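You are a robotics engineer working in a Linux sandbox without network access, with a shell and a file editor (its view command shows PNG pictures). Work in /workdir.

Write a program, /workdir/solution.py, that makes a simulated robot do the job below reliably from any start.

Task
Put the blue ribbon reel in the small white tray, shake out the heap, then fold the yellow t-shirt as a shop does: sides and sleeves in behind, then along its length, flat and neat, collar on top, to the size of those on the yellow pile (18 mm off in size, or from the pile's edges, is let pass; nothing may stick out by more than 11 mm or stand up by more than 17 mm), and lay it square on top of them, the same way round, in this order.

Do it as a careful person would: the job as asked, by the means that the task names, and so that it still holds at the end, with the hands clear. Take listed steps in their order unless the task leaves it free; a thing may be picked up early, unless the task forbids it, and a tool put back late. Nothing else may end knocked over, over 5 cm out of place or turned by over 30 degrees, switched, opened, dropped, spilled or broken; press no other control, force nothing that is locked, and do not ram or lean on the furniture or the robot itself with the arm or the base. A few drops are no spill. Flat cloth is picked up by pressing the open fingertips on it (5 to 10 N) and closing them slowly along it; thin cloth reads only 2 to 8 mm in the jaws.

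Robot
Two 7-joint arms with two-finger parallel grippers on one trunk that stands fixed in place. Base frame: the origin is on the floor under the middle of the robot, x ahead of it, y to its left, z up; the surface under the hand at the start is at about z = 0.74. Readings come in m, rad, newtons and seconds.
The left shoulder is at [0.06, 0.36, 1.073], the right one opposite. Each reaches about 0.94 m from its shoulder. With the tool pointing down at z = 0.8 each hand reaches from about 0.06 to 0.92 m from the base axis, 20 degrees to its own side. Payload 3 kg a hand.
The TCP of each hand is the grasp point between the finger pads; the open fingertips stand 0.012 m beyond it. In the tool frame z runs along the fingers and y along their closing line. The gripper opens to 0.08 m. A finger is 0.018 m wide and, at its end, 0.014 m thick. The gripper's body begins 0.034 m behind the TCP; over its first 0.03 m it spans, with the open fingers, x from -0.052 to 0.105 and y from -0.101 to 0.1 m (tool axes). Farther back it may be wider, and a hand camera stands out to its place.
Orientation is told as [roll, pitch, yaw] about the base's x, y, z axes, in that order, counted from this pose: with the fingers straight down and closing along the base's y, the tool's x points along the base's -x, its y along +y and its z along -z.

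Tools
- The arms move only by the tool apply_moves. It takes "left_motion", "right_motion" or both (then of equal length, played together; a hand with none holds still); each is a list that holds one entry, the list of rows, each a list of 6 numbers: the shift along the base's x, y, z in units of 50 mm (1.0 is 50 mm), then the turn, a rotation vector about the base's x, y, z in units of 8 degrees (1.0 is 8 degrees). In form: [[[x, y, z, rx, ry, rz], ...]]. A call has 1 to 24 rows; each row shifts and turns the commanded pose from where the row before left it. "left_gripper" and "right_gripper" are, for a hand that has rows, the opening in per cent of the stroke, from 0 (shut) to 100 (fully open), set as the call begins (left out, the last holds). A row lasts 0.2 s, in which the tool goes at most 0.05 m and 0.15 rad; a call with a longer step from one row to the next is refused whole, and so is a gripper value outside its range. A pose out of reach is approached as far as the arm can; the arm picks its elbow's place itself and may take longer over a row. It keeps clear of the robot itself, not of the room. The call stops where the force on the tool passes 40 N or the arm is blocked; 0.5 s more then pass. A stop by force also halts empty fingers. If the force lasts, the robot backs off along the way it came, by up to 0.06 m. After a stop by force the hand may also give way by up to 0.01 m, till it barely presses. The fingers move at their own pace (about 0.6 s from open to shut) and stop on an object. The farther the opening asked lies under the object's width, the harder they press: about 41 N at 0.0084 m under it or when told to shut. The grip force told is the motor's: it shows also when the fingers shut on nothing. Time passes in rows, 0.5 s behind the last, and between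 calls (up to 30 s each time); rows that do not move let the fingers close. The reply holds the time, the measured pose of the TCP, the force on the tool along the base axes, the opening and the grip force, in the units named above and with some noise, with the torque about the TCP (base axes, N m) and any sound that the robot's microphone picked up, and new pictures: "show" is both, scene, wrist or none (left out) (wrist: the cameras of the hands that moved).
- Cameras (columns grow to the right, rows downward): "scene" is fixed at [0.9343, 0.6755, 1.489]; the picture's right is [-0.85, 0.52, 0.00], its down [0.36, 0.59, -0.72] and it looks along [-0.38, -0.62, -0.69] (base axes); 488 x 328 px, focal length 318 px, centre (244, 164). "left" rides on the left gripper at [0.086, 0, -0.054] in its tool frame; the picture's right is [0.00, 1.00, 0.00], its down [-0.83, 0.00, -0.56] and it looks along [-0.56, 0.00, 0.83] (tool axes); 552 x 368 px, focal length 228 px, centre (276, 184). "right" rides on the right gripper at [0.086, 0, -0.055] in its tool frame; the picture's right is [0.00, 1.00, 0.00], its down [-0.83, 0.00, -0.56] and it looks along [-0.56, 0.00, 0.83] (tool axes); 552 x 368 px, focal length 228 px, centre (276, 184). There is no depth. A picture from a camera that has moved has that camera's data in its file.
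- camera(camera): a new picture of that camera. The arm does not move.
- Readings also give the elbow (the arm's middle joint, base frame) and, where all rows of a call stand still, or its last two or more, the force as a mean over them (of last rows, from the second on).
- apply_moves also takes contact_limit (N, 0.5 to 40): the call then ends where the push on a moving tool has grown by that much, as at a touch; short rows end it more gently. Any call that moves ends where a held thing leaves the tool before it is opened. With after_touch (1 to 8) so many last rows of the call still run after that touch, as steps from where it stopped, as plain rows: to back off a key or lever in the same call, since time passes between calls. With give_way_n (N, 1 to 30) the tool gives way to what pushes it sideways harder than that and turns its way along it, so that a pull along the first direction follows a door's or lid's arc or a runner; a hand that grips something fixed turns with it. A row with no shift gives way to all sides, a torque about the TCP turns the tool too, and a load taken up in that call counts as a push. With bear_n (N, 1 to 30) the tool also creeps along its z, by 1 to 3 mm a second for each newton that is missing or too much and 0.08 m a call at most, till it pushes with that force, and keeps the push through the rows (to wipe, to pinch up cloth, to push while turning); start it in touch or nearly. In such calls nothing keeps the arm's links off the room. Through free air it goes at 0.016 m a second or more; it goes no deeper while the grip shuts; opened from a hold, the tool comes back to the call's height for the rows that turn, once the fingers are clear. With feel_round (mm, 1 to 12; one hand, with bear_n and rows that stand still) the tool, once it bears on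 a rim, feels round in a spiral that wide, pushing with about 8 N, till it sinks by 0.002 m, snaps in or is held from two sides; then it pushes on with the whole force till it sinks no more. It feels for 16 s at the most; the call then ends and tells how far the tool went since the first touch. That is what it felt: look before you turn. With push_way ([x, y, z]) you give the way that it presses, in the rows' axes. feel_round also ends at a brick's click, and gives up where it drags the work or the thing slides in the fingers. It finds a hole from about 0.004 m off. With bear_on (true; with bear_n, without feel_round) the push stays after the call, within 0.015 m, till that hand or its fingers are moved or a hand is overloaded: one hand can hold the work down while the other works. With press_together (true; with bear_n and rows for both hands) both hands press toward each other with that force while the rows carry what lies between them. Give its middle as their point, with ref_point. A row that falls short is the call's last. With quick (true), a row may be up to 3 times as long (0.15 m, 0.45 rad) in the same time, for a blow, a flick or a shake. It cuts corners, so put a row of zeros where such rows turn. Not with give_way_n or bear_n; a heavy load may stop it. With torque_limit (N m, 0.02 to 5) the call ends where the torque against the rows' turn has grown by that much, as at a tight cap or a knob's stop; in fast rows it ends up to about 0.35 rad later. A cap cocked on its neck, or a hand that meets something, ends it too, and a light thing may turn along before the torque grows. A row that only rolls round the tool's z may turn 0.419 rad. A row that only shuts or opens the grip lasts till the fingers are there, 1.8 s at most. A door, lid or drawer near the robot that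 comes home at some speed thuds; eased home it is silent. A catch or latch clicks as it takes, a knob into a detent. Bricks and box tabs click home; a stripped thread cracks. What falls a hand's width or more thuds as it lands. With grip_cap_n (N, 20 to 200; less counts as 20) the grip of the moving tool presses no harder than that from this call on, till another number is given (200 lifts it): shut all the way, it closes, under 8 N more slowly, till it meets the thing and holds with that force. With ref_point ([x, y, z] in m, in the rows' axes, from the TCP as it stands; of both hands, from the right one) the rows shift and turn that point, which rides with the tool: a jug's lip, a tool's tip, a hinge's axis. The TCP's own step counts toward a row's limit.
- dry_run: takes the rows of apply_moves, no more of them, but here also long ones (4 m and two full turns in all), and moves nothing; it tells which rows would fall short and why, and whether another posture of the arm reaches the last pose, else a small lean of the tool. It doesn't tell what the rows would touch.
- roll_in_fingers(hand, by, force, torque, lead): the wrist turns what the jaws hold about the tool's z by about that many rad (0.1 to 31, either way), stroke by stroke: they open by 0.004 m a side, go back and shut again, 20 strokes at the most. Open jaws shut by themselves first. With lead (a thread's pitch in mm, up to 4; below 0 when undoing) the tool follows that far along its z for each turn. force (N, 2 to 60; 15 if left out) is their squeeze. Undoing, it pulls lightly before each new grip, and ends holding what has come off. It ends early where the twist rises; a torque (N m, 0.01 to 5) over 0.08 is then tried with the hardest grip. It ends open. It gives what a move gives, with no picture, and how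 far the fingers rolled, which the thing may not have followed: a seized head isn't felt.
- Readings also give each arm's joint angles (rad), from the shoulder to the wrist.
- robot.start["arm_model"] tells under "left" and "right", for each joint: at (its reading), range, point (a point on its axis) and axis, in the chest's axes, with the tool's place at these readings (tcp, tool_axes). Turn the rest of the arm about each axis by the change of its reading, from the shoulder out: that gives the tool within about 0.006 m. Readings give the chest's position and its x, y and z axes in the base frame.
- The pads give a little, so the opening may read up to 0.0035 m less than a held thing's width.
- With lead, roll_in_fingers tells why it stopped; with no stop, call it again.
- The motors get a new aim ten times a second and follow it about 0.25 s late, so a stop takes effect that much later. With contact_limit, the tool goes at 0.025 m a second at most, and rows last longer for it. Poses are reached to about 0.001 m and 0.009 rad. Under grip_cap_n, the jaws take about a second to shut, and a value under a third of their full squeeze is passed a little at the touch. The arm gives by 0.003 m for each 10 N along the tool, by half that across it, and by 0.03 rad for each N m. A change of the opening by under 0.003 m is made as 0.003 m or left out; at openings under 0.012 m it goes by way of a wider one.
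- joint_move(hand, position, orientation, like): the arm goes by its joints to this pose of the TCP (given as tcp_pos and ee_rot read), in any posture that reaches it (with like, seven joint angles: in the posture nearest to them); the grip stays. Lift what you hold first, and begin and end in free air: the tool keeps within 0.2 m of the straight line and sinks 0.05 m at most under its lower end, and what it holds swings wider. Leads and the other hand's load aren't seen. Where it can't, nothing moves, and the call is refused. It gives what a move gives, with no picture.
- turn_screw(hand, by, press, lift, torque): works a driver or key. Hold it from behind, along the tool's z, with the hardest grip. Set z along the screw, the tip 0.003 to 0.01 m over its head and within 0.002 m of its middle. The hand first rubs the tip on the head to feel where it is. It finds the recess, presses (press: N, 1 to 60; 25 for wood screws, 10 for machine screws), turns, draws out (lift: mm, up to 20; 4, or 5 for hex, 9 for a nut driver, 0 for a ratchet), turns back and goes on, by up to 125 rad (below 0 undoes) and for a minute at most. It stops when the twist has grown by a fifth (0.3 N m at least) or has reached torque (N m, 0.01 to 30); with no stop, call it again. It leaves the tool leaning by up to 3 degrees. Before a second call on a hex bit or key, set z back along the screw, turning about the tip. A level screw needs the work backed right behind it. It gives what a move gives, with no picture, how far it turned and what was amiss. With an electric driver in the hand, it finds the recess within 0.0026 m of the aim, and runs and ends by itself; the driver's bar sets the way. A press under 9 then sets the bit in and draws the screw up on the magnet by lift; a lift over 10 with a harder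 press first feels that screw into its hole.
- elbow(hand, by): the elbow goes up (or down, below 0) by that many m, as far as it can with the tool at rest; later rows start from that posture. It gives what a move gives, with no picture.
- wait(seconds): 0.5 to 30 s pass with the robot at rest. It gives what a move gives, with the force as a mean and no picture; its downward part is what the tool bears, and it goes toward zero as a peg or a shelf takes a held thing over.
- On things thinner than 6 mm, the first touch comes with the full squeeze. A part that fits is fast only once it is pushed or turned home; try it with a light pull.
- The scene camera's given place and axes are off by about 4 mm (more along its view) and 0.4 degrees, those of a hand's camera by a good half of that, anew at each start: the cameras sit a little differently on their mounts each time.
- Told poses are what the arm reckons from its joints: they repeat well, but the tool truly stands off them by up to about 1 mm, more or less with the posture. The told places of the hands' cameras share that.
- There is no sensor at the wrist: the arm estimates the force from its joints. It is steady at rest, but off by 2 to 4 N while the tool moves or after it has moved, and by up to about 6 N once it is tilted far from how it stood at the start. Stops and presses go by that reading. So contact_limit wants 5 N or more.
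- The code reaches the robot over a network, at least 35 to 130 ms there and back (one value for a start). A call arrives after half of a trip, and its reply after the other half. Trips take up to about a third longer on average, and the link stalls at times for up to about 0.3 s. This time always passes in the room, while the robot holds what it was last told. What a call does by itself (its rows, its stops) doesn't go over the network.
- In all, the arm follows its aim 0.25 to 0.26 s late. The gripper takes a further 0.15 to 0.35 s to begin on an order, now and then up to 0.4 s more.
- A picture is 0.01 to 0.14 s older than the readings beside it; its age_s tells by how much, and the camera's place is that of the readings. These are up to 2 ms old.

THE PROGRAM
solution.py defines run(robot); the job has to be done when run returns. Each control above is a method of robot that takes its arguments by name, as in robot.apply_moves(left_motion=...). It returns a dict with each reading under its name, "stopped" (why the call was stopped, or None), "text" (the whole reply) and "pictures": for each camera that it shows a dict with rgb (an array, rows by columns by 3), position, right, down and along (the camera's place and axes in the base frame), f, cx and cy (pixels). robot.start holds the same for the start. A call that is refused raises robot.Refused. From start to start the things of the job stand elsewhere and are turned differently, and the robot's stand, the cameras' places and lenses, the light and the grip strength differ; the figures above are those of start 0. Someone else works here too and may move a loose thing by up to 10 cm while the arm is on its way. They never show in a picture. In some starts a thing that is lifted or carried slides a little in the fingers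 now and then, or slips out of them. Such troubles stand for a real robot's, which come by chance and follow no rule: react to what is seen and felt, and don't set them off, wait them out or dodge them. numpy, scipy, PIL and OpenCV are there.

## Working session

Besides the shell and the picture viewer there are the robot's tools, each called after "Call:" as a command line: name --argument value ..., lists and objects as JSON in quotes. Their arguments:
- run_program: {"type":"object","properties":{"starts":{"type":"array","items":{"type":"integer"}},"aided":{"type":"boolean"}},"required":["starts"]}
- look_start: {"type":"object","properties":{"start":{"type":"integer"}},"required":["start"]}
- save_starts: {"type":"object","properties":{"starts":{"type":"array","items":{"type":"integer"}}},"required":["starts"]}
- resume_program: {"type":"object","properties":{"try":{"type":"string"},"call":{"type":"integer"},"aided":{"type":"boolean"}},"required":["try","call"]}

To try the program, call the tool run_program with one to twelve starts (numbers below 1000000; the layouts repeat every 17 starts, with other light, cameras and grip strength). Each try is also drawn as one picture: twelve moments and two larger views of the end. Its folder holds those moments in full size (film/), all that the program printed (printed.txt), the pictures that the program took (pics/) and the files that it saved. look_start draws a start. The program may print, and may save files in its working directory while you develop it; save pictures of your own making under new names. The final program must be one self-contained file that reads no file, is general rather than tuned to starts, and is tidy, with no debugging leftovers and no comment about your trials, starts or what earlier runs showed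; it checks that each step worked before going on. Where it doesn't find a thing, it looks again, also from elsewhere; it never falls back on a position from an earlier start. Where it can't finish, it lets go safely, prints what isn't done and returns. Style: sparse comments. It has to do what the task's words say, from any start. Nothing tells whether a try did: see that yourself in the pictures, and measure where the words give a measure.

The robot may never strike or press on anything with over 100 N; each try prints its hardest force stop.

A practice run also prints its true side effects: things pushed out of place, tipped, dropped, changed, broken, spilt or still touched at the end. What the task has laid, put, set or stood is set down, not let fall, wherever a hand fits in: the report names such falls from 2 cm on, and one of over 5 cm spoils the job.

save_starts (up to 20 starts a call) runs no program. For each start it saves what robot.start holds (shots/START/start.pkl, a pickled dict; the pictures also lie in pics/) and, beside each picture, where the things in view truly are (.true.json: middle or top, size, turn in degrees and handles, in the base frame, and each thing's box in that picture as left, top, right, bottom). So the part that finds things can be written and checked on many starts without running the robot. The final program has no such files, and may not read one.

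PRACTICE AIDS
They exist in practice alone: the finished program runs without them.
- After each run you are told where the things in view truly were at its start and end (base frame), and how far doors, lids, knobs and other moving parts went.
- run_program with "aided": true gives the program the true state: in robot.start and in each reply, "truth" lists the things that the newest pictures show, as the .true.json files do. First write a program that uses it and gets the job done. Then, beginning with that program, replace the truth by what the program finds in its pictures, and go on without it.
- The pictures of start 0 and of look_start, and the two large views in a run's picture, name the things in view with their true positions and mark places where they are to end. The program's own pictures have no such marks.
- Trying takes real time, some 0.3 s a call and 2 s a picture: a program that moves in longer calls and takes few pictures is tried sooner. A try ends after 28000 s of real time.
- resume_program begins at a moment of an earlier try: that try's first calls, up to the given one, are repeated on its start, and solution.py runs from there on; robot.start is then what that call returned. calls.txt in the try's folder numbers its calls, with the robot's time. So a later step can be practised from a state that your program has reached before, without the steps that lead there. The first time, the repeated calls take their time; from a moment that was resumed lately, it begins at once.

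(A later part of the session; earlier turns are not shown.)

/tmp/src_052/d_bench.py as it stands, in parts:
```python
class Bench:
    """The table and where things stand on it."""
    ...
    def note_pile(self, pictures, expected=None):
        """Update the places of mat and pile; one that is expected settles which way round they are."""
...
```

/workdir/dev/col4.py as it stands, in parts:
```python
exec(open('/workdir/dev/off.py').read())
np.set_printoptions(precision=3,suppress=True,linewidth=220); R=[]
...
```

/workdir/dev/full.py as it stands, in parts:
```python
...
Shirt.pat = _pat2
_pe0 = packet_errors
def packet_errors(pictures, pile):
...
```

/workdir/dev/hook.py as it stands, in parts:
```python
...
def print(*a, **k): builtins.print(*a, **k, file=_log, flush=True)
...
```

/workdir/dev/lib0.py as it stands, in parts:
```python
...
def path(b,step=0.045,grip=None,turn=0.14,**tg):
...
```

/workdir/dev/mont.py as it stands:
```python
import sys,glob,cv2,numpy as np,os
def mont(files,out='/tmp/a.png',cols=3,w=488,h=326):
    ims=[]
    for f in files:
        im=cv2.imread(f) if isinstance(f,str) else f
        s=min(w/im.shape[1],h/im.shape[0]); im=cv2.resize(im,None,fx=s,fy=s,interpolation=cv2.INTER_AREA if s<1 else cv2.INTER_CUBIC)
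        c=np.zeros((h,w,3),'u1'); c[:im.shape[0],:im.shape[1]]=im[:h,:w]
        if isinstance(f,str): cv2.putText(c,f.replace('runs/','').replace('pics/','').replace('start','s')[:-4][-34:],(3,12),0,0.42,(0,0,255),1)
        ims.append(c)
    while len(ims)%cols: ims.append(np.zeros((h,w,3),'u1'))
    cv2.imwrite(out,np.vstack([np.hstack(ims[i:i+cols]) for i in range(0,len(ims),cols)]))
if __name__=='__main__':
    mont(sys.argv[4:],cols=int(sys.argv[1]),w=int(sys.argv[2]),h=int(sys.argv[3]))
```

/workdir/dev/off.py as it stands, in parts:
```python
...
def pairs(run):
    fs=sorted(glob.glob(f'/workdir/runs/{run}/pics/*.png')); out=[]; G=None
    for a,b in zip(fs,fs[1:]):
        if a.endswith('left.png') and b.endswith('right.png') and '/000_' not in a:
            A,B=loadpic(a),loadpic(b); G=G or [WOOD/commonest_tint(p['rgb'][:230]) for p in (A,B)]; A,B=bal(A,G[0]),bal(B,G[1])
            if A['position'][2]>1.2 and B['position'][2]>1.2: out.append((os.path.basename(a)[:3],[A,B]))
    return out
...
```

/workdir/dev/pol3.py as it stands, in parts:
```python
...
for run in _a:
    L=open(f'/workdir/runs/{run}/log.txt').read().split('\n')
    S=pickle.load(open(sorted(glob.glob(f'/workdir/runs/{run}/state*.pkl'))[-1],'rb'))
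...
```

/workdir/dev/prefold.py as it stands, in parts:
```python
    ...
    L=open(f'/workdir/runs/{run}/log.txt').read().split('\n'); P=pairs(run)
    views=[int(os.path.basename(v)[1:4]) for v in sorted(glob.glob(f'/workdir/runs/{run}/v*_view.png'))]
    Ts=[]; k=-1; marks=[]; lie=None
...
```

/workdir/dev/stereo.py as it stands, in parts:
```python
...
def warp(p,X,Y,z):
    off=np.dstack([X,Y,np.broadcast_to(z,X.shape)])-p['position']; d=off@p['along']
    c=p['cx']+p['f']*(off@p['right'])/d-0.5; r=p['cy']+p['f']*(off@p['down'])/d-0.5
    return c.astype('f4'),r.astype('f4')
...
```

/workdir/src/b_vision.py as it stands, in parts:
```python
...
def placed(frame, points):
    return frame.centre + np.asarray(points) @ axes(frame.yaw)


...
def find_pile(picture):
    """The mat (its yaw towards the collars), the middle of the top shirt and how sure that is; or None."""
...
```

View /tmp/a.png

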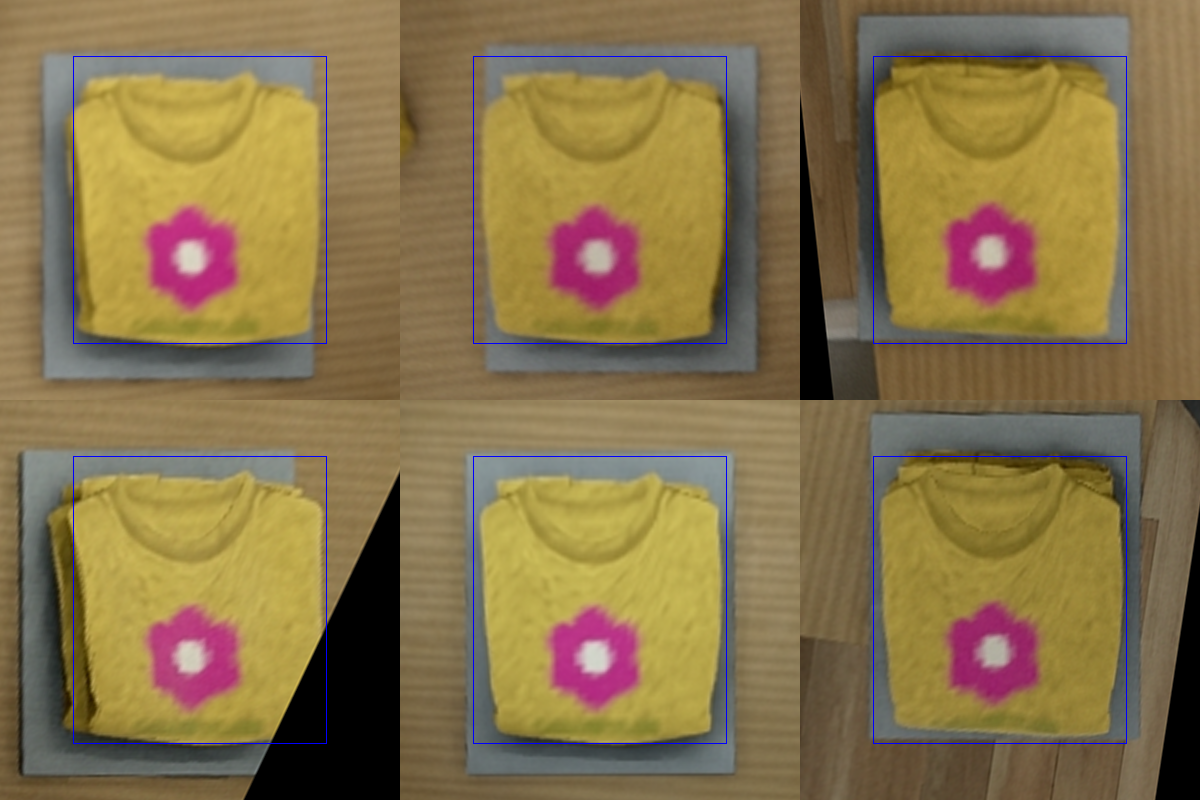

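```bash
cd /workdir && cat > dev/pilesize.py <<'E'
exec(open('/workdir/dev/off.py').read())
import stereo as ST
a=np.arange(0.16,-0.16,-0.001); U,V=np.meshgrid(a,a,indexing='ij')
def yel(p,Q,z):
    rgb=cv2.remap(cv2.GaussianBlur(p['rgb'].astype('f4'),(0,0),0.7),*ST.warp(p,Q[...,0],Q[...,1],z),cv2.INTER_LINEAR); L=np.log(rgb+4); w=L[...,1]-L[...,2]; g=L[...,1]-L[...,0]
    return ((np.minimum(w+2*g,w-0.2)>0.21)|((w<0.3)&(g<-0.3))|(rgb.sum(2)==0)), rgb
def report(tag,m):
    m=cv2.morphologyEx(m.astype('u1'),cv2.MORPH_OPEN,np.ones((3,3)))
    c=max(cv2.findContours(m,cv2.RETR_EXTERNAL,cv2.CHAIN_APPROX_NONE)[0],key=cv2.contourArea)[:,0]; P=np.c_[a[c[:,1]],a[c[:,0]]]*1000
    W=[(int(P[np.abs(P[:,0]-u)<2,1].min()),int(P[np.abs(P[:,0]-u)<2,1].max())) for u in (-105,-50,0,50,80)]
    E=[(int(P[np.abs(P[:,1]-v)<2,0].min()),int(P[np.abs(P[:,1]-v)<2,0].max())) for v in (-75,-50,0,50,75)]
    print(tag,'ext',P.min(0).round(),P.max(0).round(),'size',np.ptp(P,axis=0).round(),'W',[w[1]-w[0] for w in W],'mid',[(w[1]+w[0])//2 for w in W],'ends',E)
ims=[]
for run in sys.argv[1:]:
    P=pairs(run); S=[]
    for n,ps in P[1:8]:
        b=Bench(None)
        if not b.note_pile(ps): continue
        for p in ps:
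            f=find_pile(p)
            if f and f[2]>0.85: S.append((p,placed(f[0],np.dstack([U,V]))))
    for z in (0.774,0.780,0.785):
        R=[yel(p,Q,z) for p,Q in S]; m=np.all([r[0] for r in R],0); report('%s z%.3f n%d'%(run[4:],z,len(S)),m)
    ims.append(np.mean([r[1] for r in R],0).clip(0,255).astype('u1')[...,::-1])
    L=open(f'/workdir/runs/{run}/log.txt').read().split('\n'); last=0
    views=[int(os.path.basename(v)[1:4]) for v in sorted(glob.glob(f'/workdir/runs/{run}/v*_view.png'))]
    for l in L:
        if l.startswith('  #'): last=int(l.split()[0][1:])
        if l.startswith('= packet_errors'):
            k=[i for i,v in enumerate(views) if v>last][0]; S=[]
            for n,ps in P[k:k+3]:
                for p in ps:
                    f=find_pile(p)
                    if f and f[2]>0.8: S.append((p,placed(f[0],np.dstack([U,V]))))
            report('   MINE n%d'%len(S),np.all([yel(p,Q,0.801)[0] for p,Q in S],0)); 
cv2.imwrite('/tmp/a.png',np.hstack(ims))
E
python3 dev/pilesize.py 055_start92 055_start100 055_start95 055_start98 055_start101
```

```text
start92 z0.774 n9 ext [-124. -104.] [112. 107.] size [236. 211.] W [183, 201, 205, 208, 201] mid [-1, -1, -1, 2, 2] ends [(-116, 102), (-120, 109), (-123, 107), (-118, 110), (-115, 108)]
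start92 z0.780 n9 ext [-121. -102.] [109. 105.] size [230. 207.] W [182, 196, 203, 205, 194] mid [-1, -1, 0, 1, 0] ends [(-116, 99), (-121, 106), (-119, 104), (-116, 107), (-113, 106)]
start92 z0.785 n9 ext [-117. -100.] [106. 102.] size [223. 202.] W [178, 190, 201, 199, 189] mid [-2, -2, 0, 0, -3] ends [(-115, 96), (-117, 101), (-115, 101), (-112, 104), (-110, 103)]
   MINE n5 ext [-128. -107.] [123. 112.] size [251. 219.] W [202, 202, 207, 216, 218] mid [1, 4, 3, 3, 2] ends [(-127, 114), (-127, 121), (-128, 105), (-127, 121), (-128, 110)]
start100 z0.774 n8 ext [-121. -104.] [111. 103.] size [232. 207.] W [181, 196, 203, 204, 200] mid [-3, -3, -3, -1, 0] ends [(-115, 101), (-118, 109), (-120, 105), (-115, 108), (-112, 106)]
start100 z0.780 n8 ext [-118. -104.] [109. 101.] size [227. 205.] W [179, 194, 202, 201, 196] mid [-4, -4, -3, -2, -1] ends [(-115, 98), (-118, 107), (-117, 102), (-113, 105), (-110, 103)]
start100 z0.785 n8 ext [-115. -104.] [106.  99.] size [221. 203.] W [175, 191, 200, 199, 191] mid [-6, -5, -4, -3, -3] ends [(-113, 96), (-115, 104), (-113, 100), (-110, 103), (-107, 101)]
   MINE n5 ext [-125. -115.] [120. 104.] size [245. 219.] W [198, 198, 205, 214, 218] mid [-3, -5, -6, -6, -6] ends [(-125, 112), (-124, 115), (-123, 106), (-122, 111), (-122, 107)]
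start95 z0.774 n10 ext [-123. -105.] [111. 104.] size [234. 209.] W [182, 198, 206, 207, 198] mid [-1, -2, -2, -1, 1] ends [(-116, 101), (-121, 109), (-123, 106), (-117, 109), (-113, 108)]
start95 z0.780 n10 ext [-121. -104.] [108. 101.] size [229. 205.] W [181, 197, 203, 203, 194] mid [-2, -3, -2, -2, -1] ends [(-116, 98), (-121, 106), (-118, 103), (-115, 107), (-112, 105)]
start95 z0.785 n10 ext [-119. -102.] [105.  99.] size [224. 201.] W [177, 192, 199, 199, 190] mid [-3, -3, -2, -2, -3] ends [(-116, 94), (-119, 100), (-115, 99), (-111, 103), (-108, 102)]
   MINE n5 ext [-131. -103.] [112. 116.] size [243. 219.] W [205, 212, 216, 215, 214] mid [2, 6, 7, 5, 4] ends [(-128, 108), (-129, 111), (-131, 91), (-130, 92), (-130, 90)]
start98 z0.774 n10 ext [-122. -103.] [110. 104.] size [232. 207.] W [182, 197, 203, 204, 197] mid [-1, -2, -2, 0, 1] ends [(-115, 102), (-119, 109), (-121, 106), (-116, 108), (-113, 107)]
start98 z0.780 n10 ext [-120. -102.] [109. 103.] size [229. 205.] W [182, 196, 201, 202, 195] mid [-1, -1, -1, 1, 0] ends [(-115, 99), (-120, 106), (-118, 103), (-116, 106), (-113, 104)]
start98 z0.785 n10 ext [-117. -100.] [106. 101.] size [223. 201.] W [178, 191, 199, 198, 189] mid [-1, -2, -1, 1, -2] ends [(-115, 96), (-116, 103), (-115, 100), (-112, 103), (-110, 102)]
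   MINE n5 ext [-122. -106.] [120. 118.] size [242. 224.] W [200, 197, 207, 220, 223] mid [4, 4, 5, 6, 5] ends [(-117, 114), (-121, 117), (-122, 104), (-119, 110), (-121, 115)]
start101 z0.774 n8 ext [-124. -105.] [113. 105.] size [237. 210.] W [183, 198, 205, 208, 201] mid [-4, -2, -2, 0, 1] ends [(-117, 103), (-121, 111), (-123, 107), (-119, 110), (-115, 108)]
start101 z0.780 n8 ext [-121. -103.] [110. 103.] size [231. 206.] W [182, 197, 203, 204, 196] mid [-3, -3, -1, 0, 0] ends [(-118, 99), (-120, 107), (-119, 103), (-116, 106), (-113, 105)]
start101 z0.785 n8 ext [-117. -101.] [107. 102.] size [224. 203.] W [180, 194, 199, 201, 192] mid [-2, -2, -1, 0, -1] ends [(-115, 96), (-117, 105), (-116, 100), (-113, 103), (-110, 102)]
   MINE n5 ext [-127. -102.] [117. 120.] size [244. 222.] W [204, 206, 213, 221, 219] mid [6, 7, 9, 8, 7] ends [(-119, 111), (-120, 115), (-122, 97), (-124, 105), (-127, 107)]
```

```bash
cd /workdir && grep -B9 -A8 "Trying the mat again" runs/055_start94/log.txt | grep -v "^TRUE" | cut -c1-230; echo; grep -B7 -A6 "Trying the mat again" runs/055_start88/log.txt | grep -v "^TRUE" | cut -c1-330; echo; grep -B13 "pinch came up empty" runs/055_start89/log.txt | grep -v "^TRUE" | cut -c1-200 | head -28
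```

```text
> set_down left [0.5, -0.1] real 2016
  #213 t=450.7  l [0.501, -0.1, 1.36] [-6, -12, -19] F[0.0, 0.3, -1.7] g0.0029  
  #214 t=453.9  l [0.5, -0.1, 0.81] [0, 0, -20] F[-0.7, 0.7, -0.2] g0.0029  
  #215 t=455.9 left_gr=70.0 l [0.499, -0.1, 0.81] [0, 0, -20] F[-0.7, -0.6, 0.2] g0.0564  
> bring Box([0.44, 0.38],-83.0,[0.3, 0.25]) [-1, 1] 0.020 6 real 2080
> slide Box([0.44, 0.38],-83.0,[0.3, 0.25]) [-1, 1] real 2080
  #216 t=460.9 left_gr=35.0 right_g=35.0 l [0.545, 0.474, 0.78] [0, -6, -128] F[-0.6, 1.3, -1.1] g0.0283 r [0.324, 0.128, 0.78] [0, -6, 53] F[0.1, 0.2, -1.0] g0.0278  
  #217 t=462.4  l [0.546, 0.473, 0.757] [0, -6, -128] F[-0.4, 1.1, 1.4] g0.0283 r [0.324, 0.13, 0.757] [0, -6, 52] F[0.7, -0.5, 0.4] g0.0278  
  #218 t=463.7  l [0.537, 0.472, 0.756] [0, -6, -128] F[-0.7, 0.8, -0.8] g0.0283 r [0.33, 0.142, 0.756] [1, -6, 52] F[1.3, -2.4, 0.7] g0.0281 stopped in row 4 (right hand): the force on the tool passed its limit at 40 N (the readi
Trying the mat again: a move was stopped: stopped in row 4 (right hand): the force on the tool passed its limit at 40 N (the readings are from after the stop); the commanded pose is now the measured one
> look_at_pile Box([0.44, 0.38],-82.8,[0.3, 0.25]) real 2110
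  #219 t=465.5 left_gr=100.0 right_g=100.0 l [0.538, 0.47, 0.879] [0, -6, -128] F[0.1, 1.1, -0.8] g0.0799 r [0.33, 0.142, 0.88] [1, -6, 52] F[-0.7, -0.1, -1.3] g0.0797  
  #220 t=469.5 left_gr=100.0 right_g=100.0 l [0.46, 0.41, 1.22] [0, 10, 0] F[0.2, 0.9, -0.6] g0.0799 r [0.459, 0.09, 1.219] [0, 10, 0] F[-0.5, -1.2, 0.4] g0.0797  
  #221 t=470.9 elbow {'hand': 'left', 'by': 0.3}
= pile True Box([0.436, 0.304],-82.7,[0.3, 0.25]) Box([0.434, 0.308],-82.7,[0.244, 0.215]) near/left 0.25 0.532
> slide Box([0.44, 0.38],-83.0,[0.3, 0.25]) [-1, 1] real 2118
  #224 t=476.5 left_gr=35.0 right_g=35.0 l [0.546, 0.476, 0.779] [0, -6, -128] F[-0.8, 0.8, 0.0] g0.0281 r [0.325, 0.131, 0.782] [0, -6, 52] F[0.1, -0.8, -0.6] g0.0276  

= pile True Box([0.471, -0.208],17.8,[0.3, 0.25]) Box([0.468, -0.209],17.8,[0.244, 0.215]) near/left 0.248 0.28
> bring Box([0.44, 0.195],-83.0,[0.3, 0.25]) [-1, 1] 0.020 6 real 262
> slide Box([0.44, 0.195],-83.0,[0.3, 0.25]) [-1, 1] real 262
  #54 t=93.4 left_gr=35.0 right_g=35.0 l [0.28, -0.13, 0.781] [0, -6, -27] F[-1.9, -1.3, 1.1] g0.0276 r [0.662, -0.284, 0.782] [0, -6, 153] F[-0.7, 0.6, 1.8] g0.0283  
  #55 t=94.8  l [0.282, -0.13, 0.756] [0, -6, -27] F[-1.2, -0.8, 0.8] g0.0276 r [0.661, -0.285, 0.757] [0, -6, 153] F[-0.8, 0.4, 2.2] g0.0283  
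  #56 t=100.4  l [0.386, 0.246, 0.756] [0, -6, -74] F[-2.4, -0.7, 0.8] g0.0283 r [0.526, -0.117, 0.756] [0, -6, 105] F[3.0, -2.2, 0.6] g0.0276  
  #57 t=103.6  l [0.505, 0.346, 0.755] [1, -6, -114] F[-1.0, 3.1, 0.5] g0.0283 r [0.367, -0.011, 0.755] [0, -6, 62] F[-1.8, -6.4, 0.9] g0.0281  left hand out of reach, approached as far as the arm can: row 13 (row 13: joint 5, 6 at its end (1 is at the shoulder); short by 0.012 m and 0.07 rad)
Trying the mat again: the left hand did not arrive
> look_at_pile Box([0.44, 0.195],-32.6,[0.3, 0.25]) real 285
  #58 t=105.0 left_gr=100.0 right_g=100.0 l [0.505, 0.344, 0.764] [1, -6, -114] F[0.5, -2.1, 1.1] g0.0799 r [0.369, -0.008, 0.796] [0, -6, 62] F[-0.9, 0.5, 2.4] g0.0797  left hand out of reach, approached as far as the arm can: row 1 (row 1: joint 5, 6 at its end (1 is at the shoulder); short by 0.032 m and 0.0 rad)
  #59 t=109.6 joint_move {'hand': 'left', 'position': [0.5, 0.36, 1.07], 'orientation': [0, 0, 0], 'like': [0, -0.3, 0, 2.4, 0, 1.0, 0]} , 1.3389] / chest position: [-0.0001, -0.0, 1.0729] / chest axes: [[1.0, 0.0, 0.0], [0.0, 1.0, 0.0], [0.0, 0.0, 1.0]] / stops so far: 1, the hardest at 40 N
  #60 t=112.5 joint_move {'hand': 'right', 'position': [0.5, -0.36, 1.07], 'orientation': [0, 0, 0], 'like': [0, -0.3, 0, 2.4, 0, 1.0, 0]} tion: [0.0, -0.0001, 1.0729] / chest axes: [[1.0, -0.0002, -0.0001], [0.0002, 1.0, 0.0001], [0.0001, -0.0001, 1.0]] / stops so far: 1, the hardest at 40 N
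  #61 t=115.8 left_gr=100.0 right_g=100.0 l [0.46, 0.355, 1.22] [0, 10, 0] F[1.9, -0.6, 1.8] g0.0799 r [0.46, 0.034, 1.22] [0, 10, 0] F[-0.7, 0.0, 1.6] g0.0797  

> work_on mask(0.049) mask(0.001) real 2438
= fit_shirt Lie([0.595, 0.284],60.0,m0.19,ov0.283)
> spread_by_tips mask(0.049) in a line real 2438
> spread {left:([0.785, 0.4, 0.752],R),right:([0.584, 0.044, 0.752],R)} 0.620 0.440 real 2438
  #221 t=480.9 left_gr=50.0 right_g=50.0 l [0.785, 0.439, 0.96] [0, 0, -120] F[0.4, -2.0, -0.7] g0.0400 r [0.584, 0.005, 0.96] [0, 0, 61] F[1.4, -1.7, -0.1] g0.0400  
  #222 t=482.9 left_gr=50.0 right_g=50.0 l [0.785, 0.4, 0.763] [0, 0, -119] F[-0.1, -3.2, 1.4] g0.0400 r [0.584, 0.043, 0.763] [0, 0, 61] F[-0.2, -0.9, -0.1] g0.0400  
  #223 t=484.3 bear_n=7 l [0.784, 0.4, 0.757] [0, 0, -119] F[-0.3, -1.6, 2.2] g0.0400 r [0.585, 0.044, 0.755] [0, 0, 61] F[-1.3, -2.5, 7.5] g0.0400  
  #224 t=485.7 bear_n=7 l [0.784, 0.399, 0.755] [0, 0, -119] F[-0.4, -3.2, 7.0] g0.0400 r [0.585, 0.044, 0.755] [0, 0, 61] F[0.2, -2.7, 6.2] g0.0400  
  #225 t=491.9 bear_n=7 left_gr=0.0 right_g=0.0 l [0.785, 0.4, 0.754] [0, 0, -119] F[-0.4, -1.5, 6.2] g0.0000 r [0.585, 0.044, 0.755] [-1, 0, 60] F[1.0, -0.6, 6.9] g0.0043  
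  #226 t=494.2 left_gr=50.0 l [0.785, 0.4, 0.755] [0, 0, -119] F[1.9, -2.7, 2.5] g0.0400  
  #227 t=496.2 left_gr=55.0 l [0.784, 0.401, 0.76] [0, 0, -119] F[0.0, -1.9, -0.6] g0.0438  
  #228 t=497.6 bear_n=9 l [0.785, 0.4, 0.755] [0, 0, -119] F[-1.7, -1.3, 7.3] g0.0438  
  #229 t=499.6 bear_n=9 left_gr=0.0 l [0.785, 0.401, 0.755] [0, 0, -119] F[-1.4, 0.1, 9.1] g0.0000  
Shaking the shirt out again: a pinch came up empty
--
= pile True Box([0.44, -0.319],83.9,[0.3, 0.25]) Box([0.438, -0.318],83.9,[0.244, 0.215]) near/left 0.29800000000000004 0.53
> work_on mask(0.126) mask(0.000) real 3181
= fit_shirt Lie([0.629, 0.17],81.8,m0.39,ov0.711)
= best_hold (0.750,face up,({left:([0.563, 0.38, 0.752],R),right:([0.507, -0.052, 0.752],R)},0.423,0.370))
> spread {left:([0.563, 0.38, 0.752],R),right:([0.507, -0.052, 0.752],R)} 0.423 0.370 0 real 3181
  #282 t=629.4 left_gr=50.0 right_g=50.0 l [0.563, 0.42, 0.96] [0, 0, -97] F[0.7, -1.9, -1.6] g0.0400 r [0.506, -0.092, 0.96] [0, 0, 83] F[-0.9, -1.2, -0.5] g0.0400  
  #283 t=631.4 left_gr=50.0 right_g=50.0 l [0.563, 0.38, 0.763] [0, 0, -97] F[2.0, -1.3, -0.2] g0.0400 r [0.507, -0.052, 0.763] [0, 0, 83] F[-0.4, -1.2, 0.9] g0.0400  
  #284 t=632.8 bear_n=7 l [0.563, 0.38, 0.755] [0, 0, -97] F[-1.2, -3.3, 7.5] g0.0400 r [0.508, -0.052, 0.754] [0, 0, 83] F[-2.3, -0.6, 4.7] g0.0397  
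  #285 t=639.0 bear_n=7 left_gr=0.0 right_g=0.0 l [0.564, 0.38, 0.755] [0, 0, -97] F[-2.5, -2.5, 6.1] g0.0035 r [0.508, -0.052, 0.754] [0, 0, 83] F[-0.6, -2.7, 6.9] g0.0000  
  #286 t=641.3 right_g=50.0 r [0.508, -0.052, 0.755] [0, 0, 83] F[-1.3, -0.2, 1.3] g0.0400  
  #287 t=643.3 right_g=55.0 r [0.506, -0.052, 0.76] [0, 1, 83] F[-1.4, -0.4, 0.9] g0.0438  
  #288 t=644.7 bear_n=9 r [0.507, -0.052, 0.754] [0, 0, 83] F[-3.3, -2.6, 8.8] g0.0435  
  #289 t=646.6 bear_n=9 right_g=0.0 r [0.509, -0.052, 0.754] [0, 0, 83] F[-0.5, -3.0, 10.3] g0.0000  
```

```bash
cd /workdir; wc -l src/*.py; cat src/a_motion.py
```

```text
  321 src/a_motion.py
  206 src/b_vision.py
  152 src/c_cloth.py
  348 src/d_bench.py
  425 src/e_shirt.py
   30 src/f_run.py
 1482 total
"""Put the reel in the tray, shake out the yellow t-shirt, fold it and lay it on the pile."""
from collections import namedtuple
from contextlib import suppress
from itertools import product

import cv2
import numpy as np
from scipy.spatial import cKDTree
from scipy.spatial.distance import cdist
from scipy.spatial.transform import Rotation

HANDS = ("left", "right")
SIDE = {"left": 1, "right": -1}
TABLE = 0.74
# The lower front edge of the shelf over the table: how far behind the table's near edge, and how high.
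SHELF = np.array([0.475, 1.435])
WOOD = np.array([1.21, 1.0, 0.695])
TIP = 0.012
UP = np.array([0.0, 0.0, 1.0])
STILL = np.zeros(6)
ROW_UNITS = np.array([0.05] * 3 + [np.radians(8)] * 3)


class Trouble(Exception):
    """A step did not work out."""


def other(hand):
    return "left" if hand == "right" else "right"


def hand_on(side):
    return "left" if side > 0 else "right"


def heading(degrees):
    return np.array([np.cos(np.radians(degrees)), np.sin(np.radians(degrees))])


def bearing(vector):
    return float(np.degrees(np.arctan2(vector[1], vector[0])))


def length(vectors):
    return np.linalg.norm(vectors, axis=-1)


def unit(vector):
    return np.asarray(vector, float) / np.maximum(length(vector), 1e-9)[..., None]


def wrap(degrees, period=360):
    return (degrees + period / 2) % period - period / 2


def at(point, z):
    return np.array([point[0], point[1], z])


def turned(yaw=0.0, lean=0.0, towards=None):
    """Tool turned by yaw, its fingers leaning towards a bearing (by default that of the yaw)."""
    towards = yaw if towards is None else towards
    return Rotation.from_euler("ZYZ", np.stack(np.broadcast_arrays(towards, -lean, yaw - towards), -1), degrees=True)


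def from_shoulder(hand, point):
    return np.asarray(point) - np.array([0.06, 0.36 * SIDE[hand], 1.073])[:np.shape(point)[-1]]


def posture(hand, point, rotation):
    """Distance from shoulder to wrist, and the angle between forearm and tool."""
    axis = rotation.apply(-UP)
    flange = from_shoulder(hand, point) - 0.21 * axis
    axial = np.sum(flange * axis, -1)
    radial = length(flange - axial[..., None] * axis) - 0.088
    span = np.hypot(axial, radial)
    return span, np.arctan2(radial, axial) - elbow_angle(span)


def elbow_angle(span):
    return np.arccos(np.clip((span ** 2 + 0.0476) / (0.786 * span), -1, 1))


def strain(hand, point, rotation):
    """How near the arm is to being stretched out or doubled up in a pose; 1 is its limit."""
    span, bend = posture(hand, point, rotation)
    return np.max([span / 0.7, 1.315 - span / 0.7, 0.915 - bend / 3.5], 0)


def bulk(hand, points, rotations):
    """Balls (centres, radius) that cover forearm and hand in each of the poses, with the elbow up."""
    up, jaw = rotations.apply(UP), rotations.apply([0, 0.075, 0])
    flange = forearm = from_shoulder(hand, points) + 0.21 * up
    for _ in range(4):
        left = unit(np.cross(up, forearm))
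        wrist = flange + 0.088 * np.cross(up, left)
        slope = np.arcsin(unit(wrist)[:, 2:]) - elbow_angle(length(wrist))[:, None] - 0.21
        forearm = np.cos(slope) * unit(wrist * [1, 1, 0]) + np.sin(slope) * UP
    wrist += points - from_shoulder(hand, points)
    inner = -SIDE[hand] * left
    return ([(wrist, 0.05), (wrist + 0.06 * inner, 0.05), (points + 0.07 * up, 0.04)]
            + [(wrist - back * forearm, 0.06) for back in (0.22, 0.3)]
            + [(wrist + 0.08 * inner - back * forearm, 0.032) for back in (0.06, 0.12, 0.18)]
            + [(points + height * up, 0.045) for height in (0.12, 0.18, 0.25)]
            + [(points + 0.07 * up + end * jaw, 0.056) for end in (-1, 1)])


def room_between(first, second):
    """The least gap between two arms, for every pairing of their poses."""
    return np.min([cdist(one, two) - radius - second_radius for (one, radius), (two, second_radius) in product(first, second)], 0)


def tandem(tips, yaws, sideways, before=None):
    """Poses with the two hands' fingertips close together, leaning so that both arms have room and are at ease."""
    poses, margins, balls, costs = [], [], [], []
    for hand in HANDS:
        leans, tilts = np.array(list(product(range(-27, 28, 3), range(-sideways[hand], sideways[hand] + 1, 4)))).T
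        rotations = turned(0, tilts, yaws[hand] + 90) * turned(yaws[hand], leans)
        points = tips[hand] + TIP * rotations.apply(UP)
        span, bend = posture(hand, points, rotations)
        poses.append((points, rotations))
        margins.append(np.min([(span - 0.245) / 0.03, (0.715 - span) / 0.015, (bend - 0.26) / 0.2], 0))
        balls.append(bulk(hand, points, rotations))
        change = 0 if before is None else np.degrees((rotations * before[hand][1].inv()).magnitude())
        costs.append(1e-4 * (leans ** 2 + tilts ** 2 + 2 * change ** 2))
    margin = np.minimum(np.minimum.outer(*margins), (room_between(*balls) - 0.005) / 0.02)
    best = np.unravel_index(np.argmax(np.minimum(margin, 2) - np.add.outer(*costs)), margin.shape)
    return {hand: (points[index], rotations[index]) for hand, (points, rotations), index in zip(HANDS, poses, best)}


def level(hand, point, yaw, best=0, least=-34, most=18):
    """Pose with both fingertips at one height, leaning as near to the best as the arm allows."""
    leans = np.arange(least, most + 1)
    costs = np.maximum(strain(hand, point, turned(yaw, leans)), 0.98) + 2e-4 * np.abs(leans - best)
    return np.asarray(point, float), turned(yaw, leans[np.argmin(costs)])


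def stage_of(hand, point, rotation):
    """A pose as place, lean and yaw, the yaw counted the way round that the wrist can go."""
    axis = rotation.apply(UP)
    lean = unit(np.cross(UP, axis)) * np.arccos(np.clip(axis[2], -1, 1))
    yaw = np.degrees((Rotation.from_rotvec(-lean) * rotation).as_rotvec()[2])
    middle = -40 * SIDE[hand]
    return np.r_[point, lean[:2], np.radians(middle + wrap(yaw - middle))]


def rotation_of(stages):
    return Rotation.from_rotvec(stages[..., 3:] * [1, 1, 0]) * Rotation.from_rotvec(stages[..., 3:] * [0, 0, 1])


def headroom(balls, near):
    """The least gap between an arm and the shelf, in each of its poses."""
    return np.min([length(np.maximum(SHELF + [near, 0] - centres[:, ::2], 0)) - radius for centres, radius in balls], 0)


def eased(hand, stage, near):
    """The stage, leaned to or from the shoulder as far as the arm and the shelf need."""
    out = unit(from_shoulder(hand, stage[:2]))
    extra = np.radians(np.arange(-35, 55, 0.5))
    choices = stage + np.outer(extra, [0, 0, 0, out[1], -out[0], 0])
    rotations = rotation_of(choices)
    costs = np.maximum(strain(hand, stage[:3], rotations), 0.985) + 1e-3 * np.abs(extra)
    if stage[2] > TABLE + 0.3 and stage[0] > near + 0.25:
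        costs += 4 * np.maximum(0.03 - headroom(bulk(hand, choices[:, :3], rotations), near), 0)
    return choices[np.argmin(costs)]


def rows_between(stages):
    turns = rotation_of(stages)
    return np.hstack([np.diff(stages[:, :3], axis=0), (turns[1:] * turns[:-1].inv()).as_rotvec()])


def lifted(poses, z):
    return {hand: (at(point, z), rotation) for hand, (point, rotation) in poses.items()}


def commonest_tint(rgb):
    colours = cv2.blur(rgb.astype("f4"), (7, 7))[::4, ::4].reshape(-1, 3) + 1
    tints = colours / colours[:, 1:2]
    tint = np.median(tints, 0)
    for _ in range(3):
        tint = np.median(tints[np.argsort(length(tints - tint))[:len(tints) // 3]], 0)
    return tint


class Arms:
    """Moves, grips and pictures. A station is {hand: (point, rotation or None)} in base coordinates."""

    def __init__(self, robot):
        self.robot = robot
        self.near = 0.2
        self.gains = {}
        self.state = robot.wait(seconds=0.5)

    def position(self, hand):
        return np.array(self.state[hand + "_tcp_pos"])

    def rotation(self, hand):
        return Rotation.from_euler("xyz", self.state[hand + "_ee_rot"])

    def gap(self, hand):
        return self.state[hand + "_finger_gap"]

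    def holding(self, hands):
        return all(0.0008 < self.gap(hand) < 0.02 for hand in hands)

    def command(self, control, **arguments):
        try:
            self.state = control(**arguments)
        except self.robot.Refused as refusal:
            raise Trouble(f"a move was refused: {refusal}") from refusal

    def picture(self, hand):
        """A wrist picture without the camera's colour cast, which its first view of the table tells."""
        picture = self.robot.camera(camera=hand)["pictures"][hand]
        if hand not in self.gains:
            self.gains[hand] = WOOD / commonest_tint(picture["rgb"][:230])
        return dict(picture, rgb=picture["rgb"] * self.gains[hand])

    def play(self, rows, grip=None, **options):
        """Run rows (m, rad) for one or both hands; returns why they were stopped, if they were."""
        for hand, steps in rows.items():
            options[hand + "_motion"] = [(np.array(steps) / ROW_UNITS).tolist()]
            if grip is not None:
                options[hand + "_gripper"] = float(grip)
        self.command(self.robot.apply_moves, **options)
        return self.state["stopped"]

    def track(self, stations, step):
        """Stages for each hand from where it is through the stations, one for each row."""
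        now = {hand: stage_of(hand, self.position(hand), self.rotation(hand)) for hand in stations[0]}
        track = {hand: [stage] for hand, stage in now.items()}
        for station in stations:
            legs = {}
            for hand, (point, rotation) in station.items():
                goal = np.r_[point, now[hand][3:]] if rotation is None else stage_of(hand, point, rotation)
                between = np.linspace(now[hand], goal, 13)[1:]
                legs[hand] = np.array([track[hand][-1]] + [eased(hand, stage, self.near) for stage in between])
                now[hand] = goal
            rows = np.array([rows_between(leg) for leg in legs.values()])
            effort = np.maximum(length(rows[..., :3]) / step, length(rows[..., 3:]) / 0.135).max(0)
            spent = np.r_[0, np.cumsum(effort + 1e-6)]
            marks = np.linspace(0, spent[-1], int(np.ceil(spent[-1])) + 1)[1:]
            for hand, leg in legs.items():
                track[hand] += list(np.column_stack([np.interp(marks, spent, values) for values in leg.T]))
        return {hand: np.array(stages) for hand, stages in track.items()}

    def move(self, *stations, grip=None, step=0.047):
        """Go through the stations and check the arrival."""
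        track = self.track(stations, step)
        for first in range(0, max(map(len, track.values())) - 1, 24):
            part = {hand: stages[first:first + 25] for hand, stages in track.items()}
            stopped = self.play({hand: rows_between(stages) for hand, stages in part.items()}, grip)
            if stopped:
                raise Trouble(f"a move was stopped: {stopped}")
            for hand, stages in part.items():
                twist = (rotation_of(stages[-1]) * self.rotation(hand).inv()).magnitude()
                if length(stages[-1, :3] - self.position(hand)) > 0.015 or twist > 0.25:
                    raise Trouble(f"the {hand} hand did not arrive")

    def carry(self, *stations, step=0.047):
        self.move(*stations, step=step)
        if not self.holding(stations[0]):
            raise Trouble("the shirt slipped out of a hand")

    def shifted(self, shift, hands=HANDS):
        return {hand: (self.position(hand) + shift, None) for hand in hands}

    def grip(self, hands, opening, rows=4, **options):
        return self.play({hand: [STILL] * rows for hand in hands}, opening, **options)

    def rise(self, hands, z, grip=None):
        low = {hand: (at(self.position(hand), z), None) for hand in hands if self.position(hand)[2] < z - 0.01}
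        if low:
            self.move(low, grip=grip)

    def right_elbows(self):
        """Bring elbows that have wandered sideways back over their arms."""
        for hand in HANDS:
            across = heading(bearing(from_shoulder(hand, self.position(hand))) + 90)
            if abs(from_shoulder(hand, self.state[hand + "_elbow"])[:2] @ across) > 0.06:
                self.command(self.robot.elbow, hand=hand, by=0.3)

    def reset(self, hand):
        """Take the arm by its joints to a plain posture in front of its shoulder."""
        try:
            self.state = self.robot.joint_move(hand=hand, position=[0.5, 0.36 * SIDE[hand], 1.07],
                                               orientation=[0, 0, 0], like=[0, -0.3, 0, 2.4, 0, 1.0, 0])
        except self.robot.Refused as refusal:
            print(f"The {hand} arm keeps its posture: {refusal}")

    def pinch(self, poses, opening, clear=0.011, force=7):
        """Press the open fingertips on the cloth and close them along it."""
        def above(height):
            return {hand: (point + rotation.apply(UP) * height / rotation.apply(UP)[2], rotation)
                    for hand, (point, rotation) in poses.items()}

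        self.move(above(0.11), above(clear + 0.025), above(clear + 0.01), above(clear), grip=opening)
        for _ in range(10):
            self.grip(poses, None, bear_n=force)
            if all(self.state[hand + "_ft_force"][2] > 5 or self.position(hand)[2] < point[2] + 0.004
                   for hand, (point, _) in poses.items()):
                break
        self.grip(poses, 0, bear_n=force)

    def take(self, poses, opening, clear=0.011):
        """Pinch the cloth; a hand that gets less than front and back of it has a second go, a little harder."""
        self.pinch(poses, opening, clear)
        thin = {hand: pose for hand, pose in poses.items() if self.gap(hand) < 0.0029}
        if thin:
            self.grip(thin, opening)
            self.pinch(thin, opening + 5, clear, 9)
        if not self.holding(poses):
            raise Trouble("a pinch came up empty")

    def shake(self, hands, times=2):
        swing = np.array([0.05, 0, 0.075, 0, 0, 0])
        rows = [-swing, STILL, swing, STILL] * times + [STILL] * 2
        self.play({hand: rows for hand in hands}, quick=True)
        if not self.holding(hands):
            raise Trouble("the shirt slipped out of a hand")
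```

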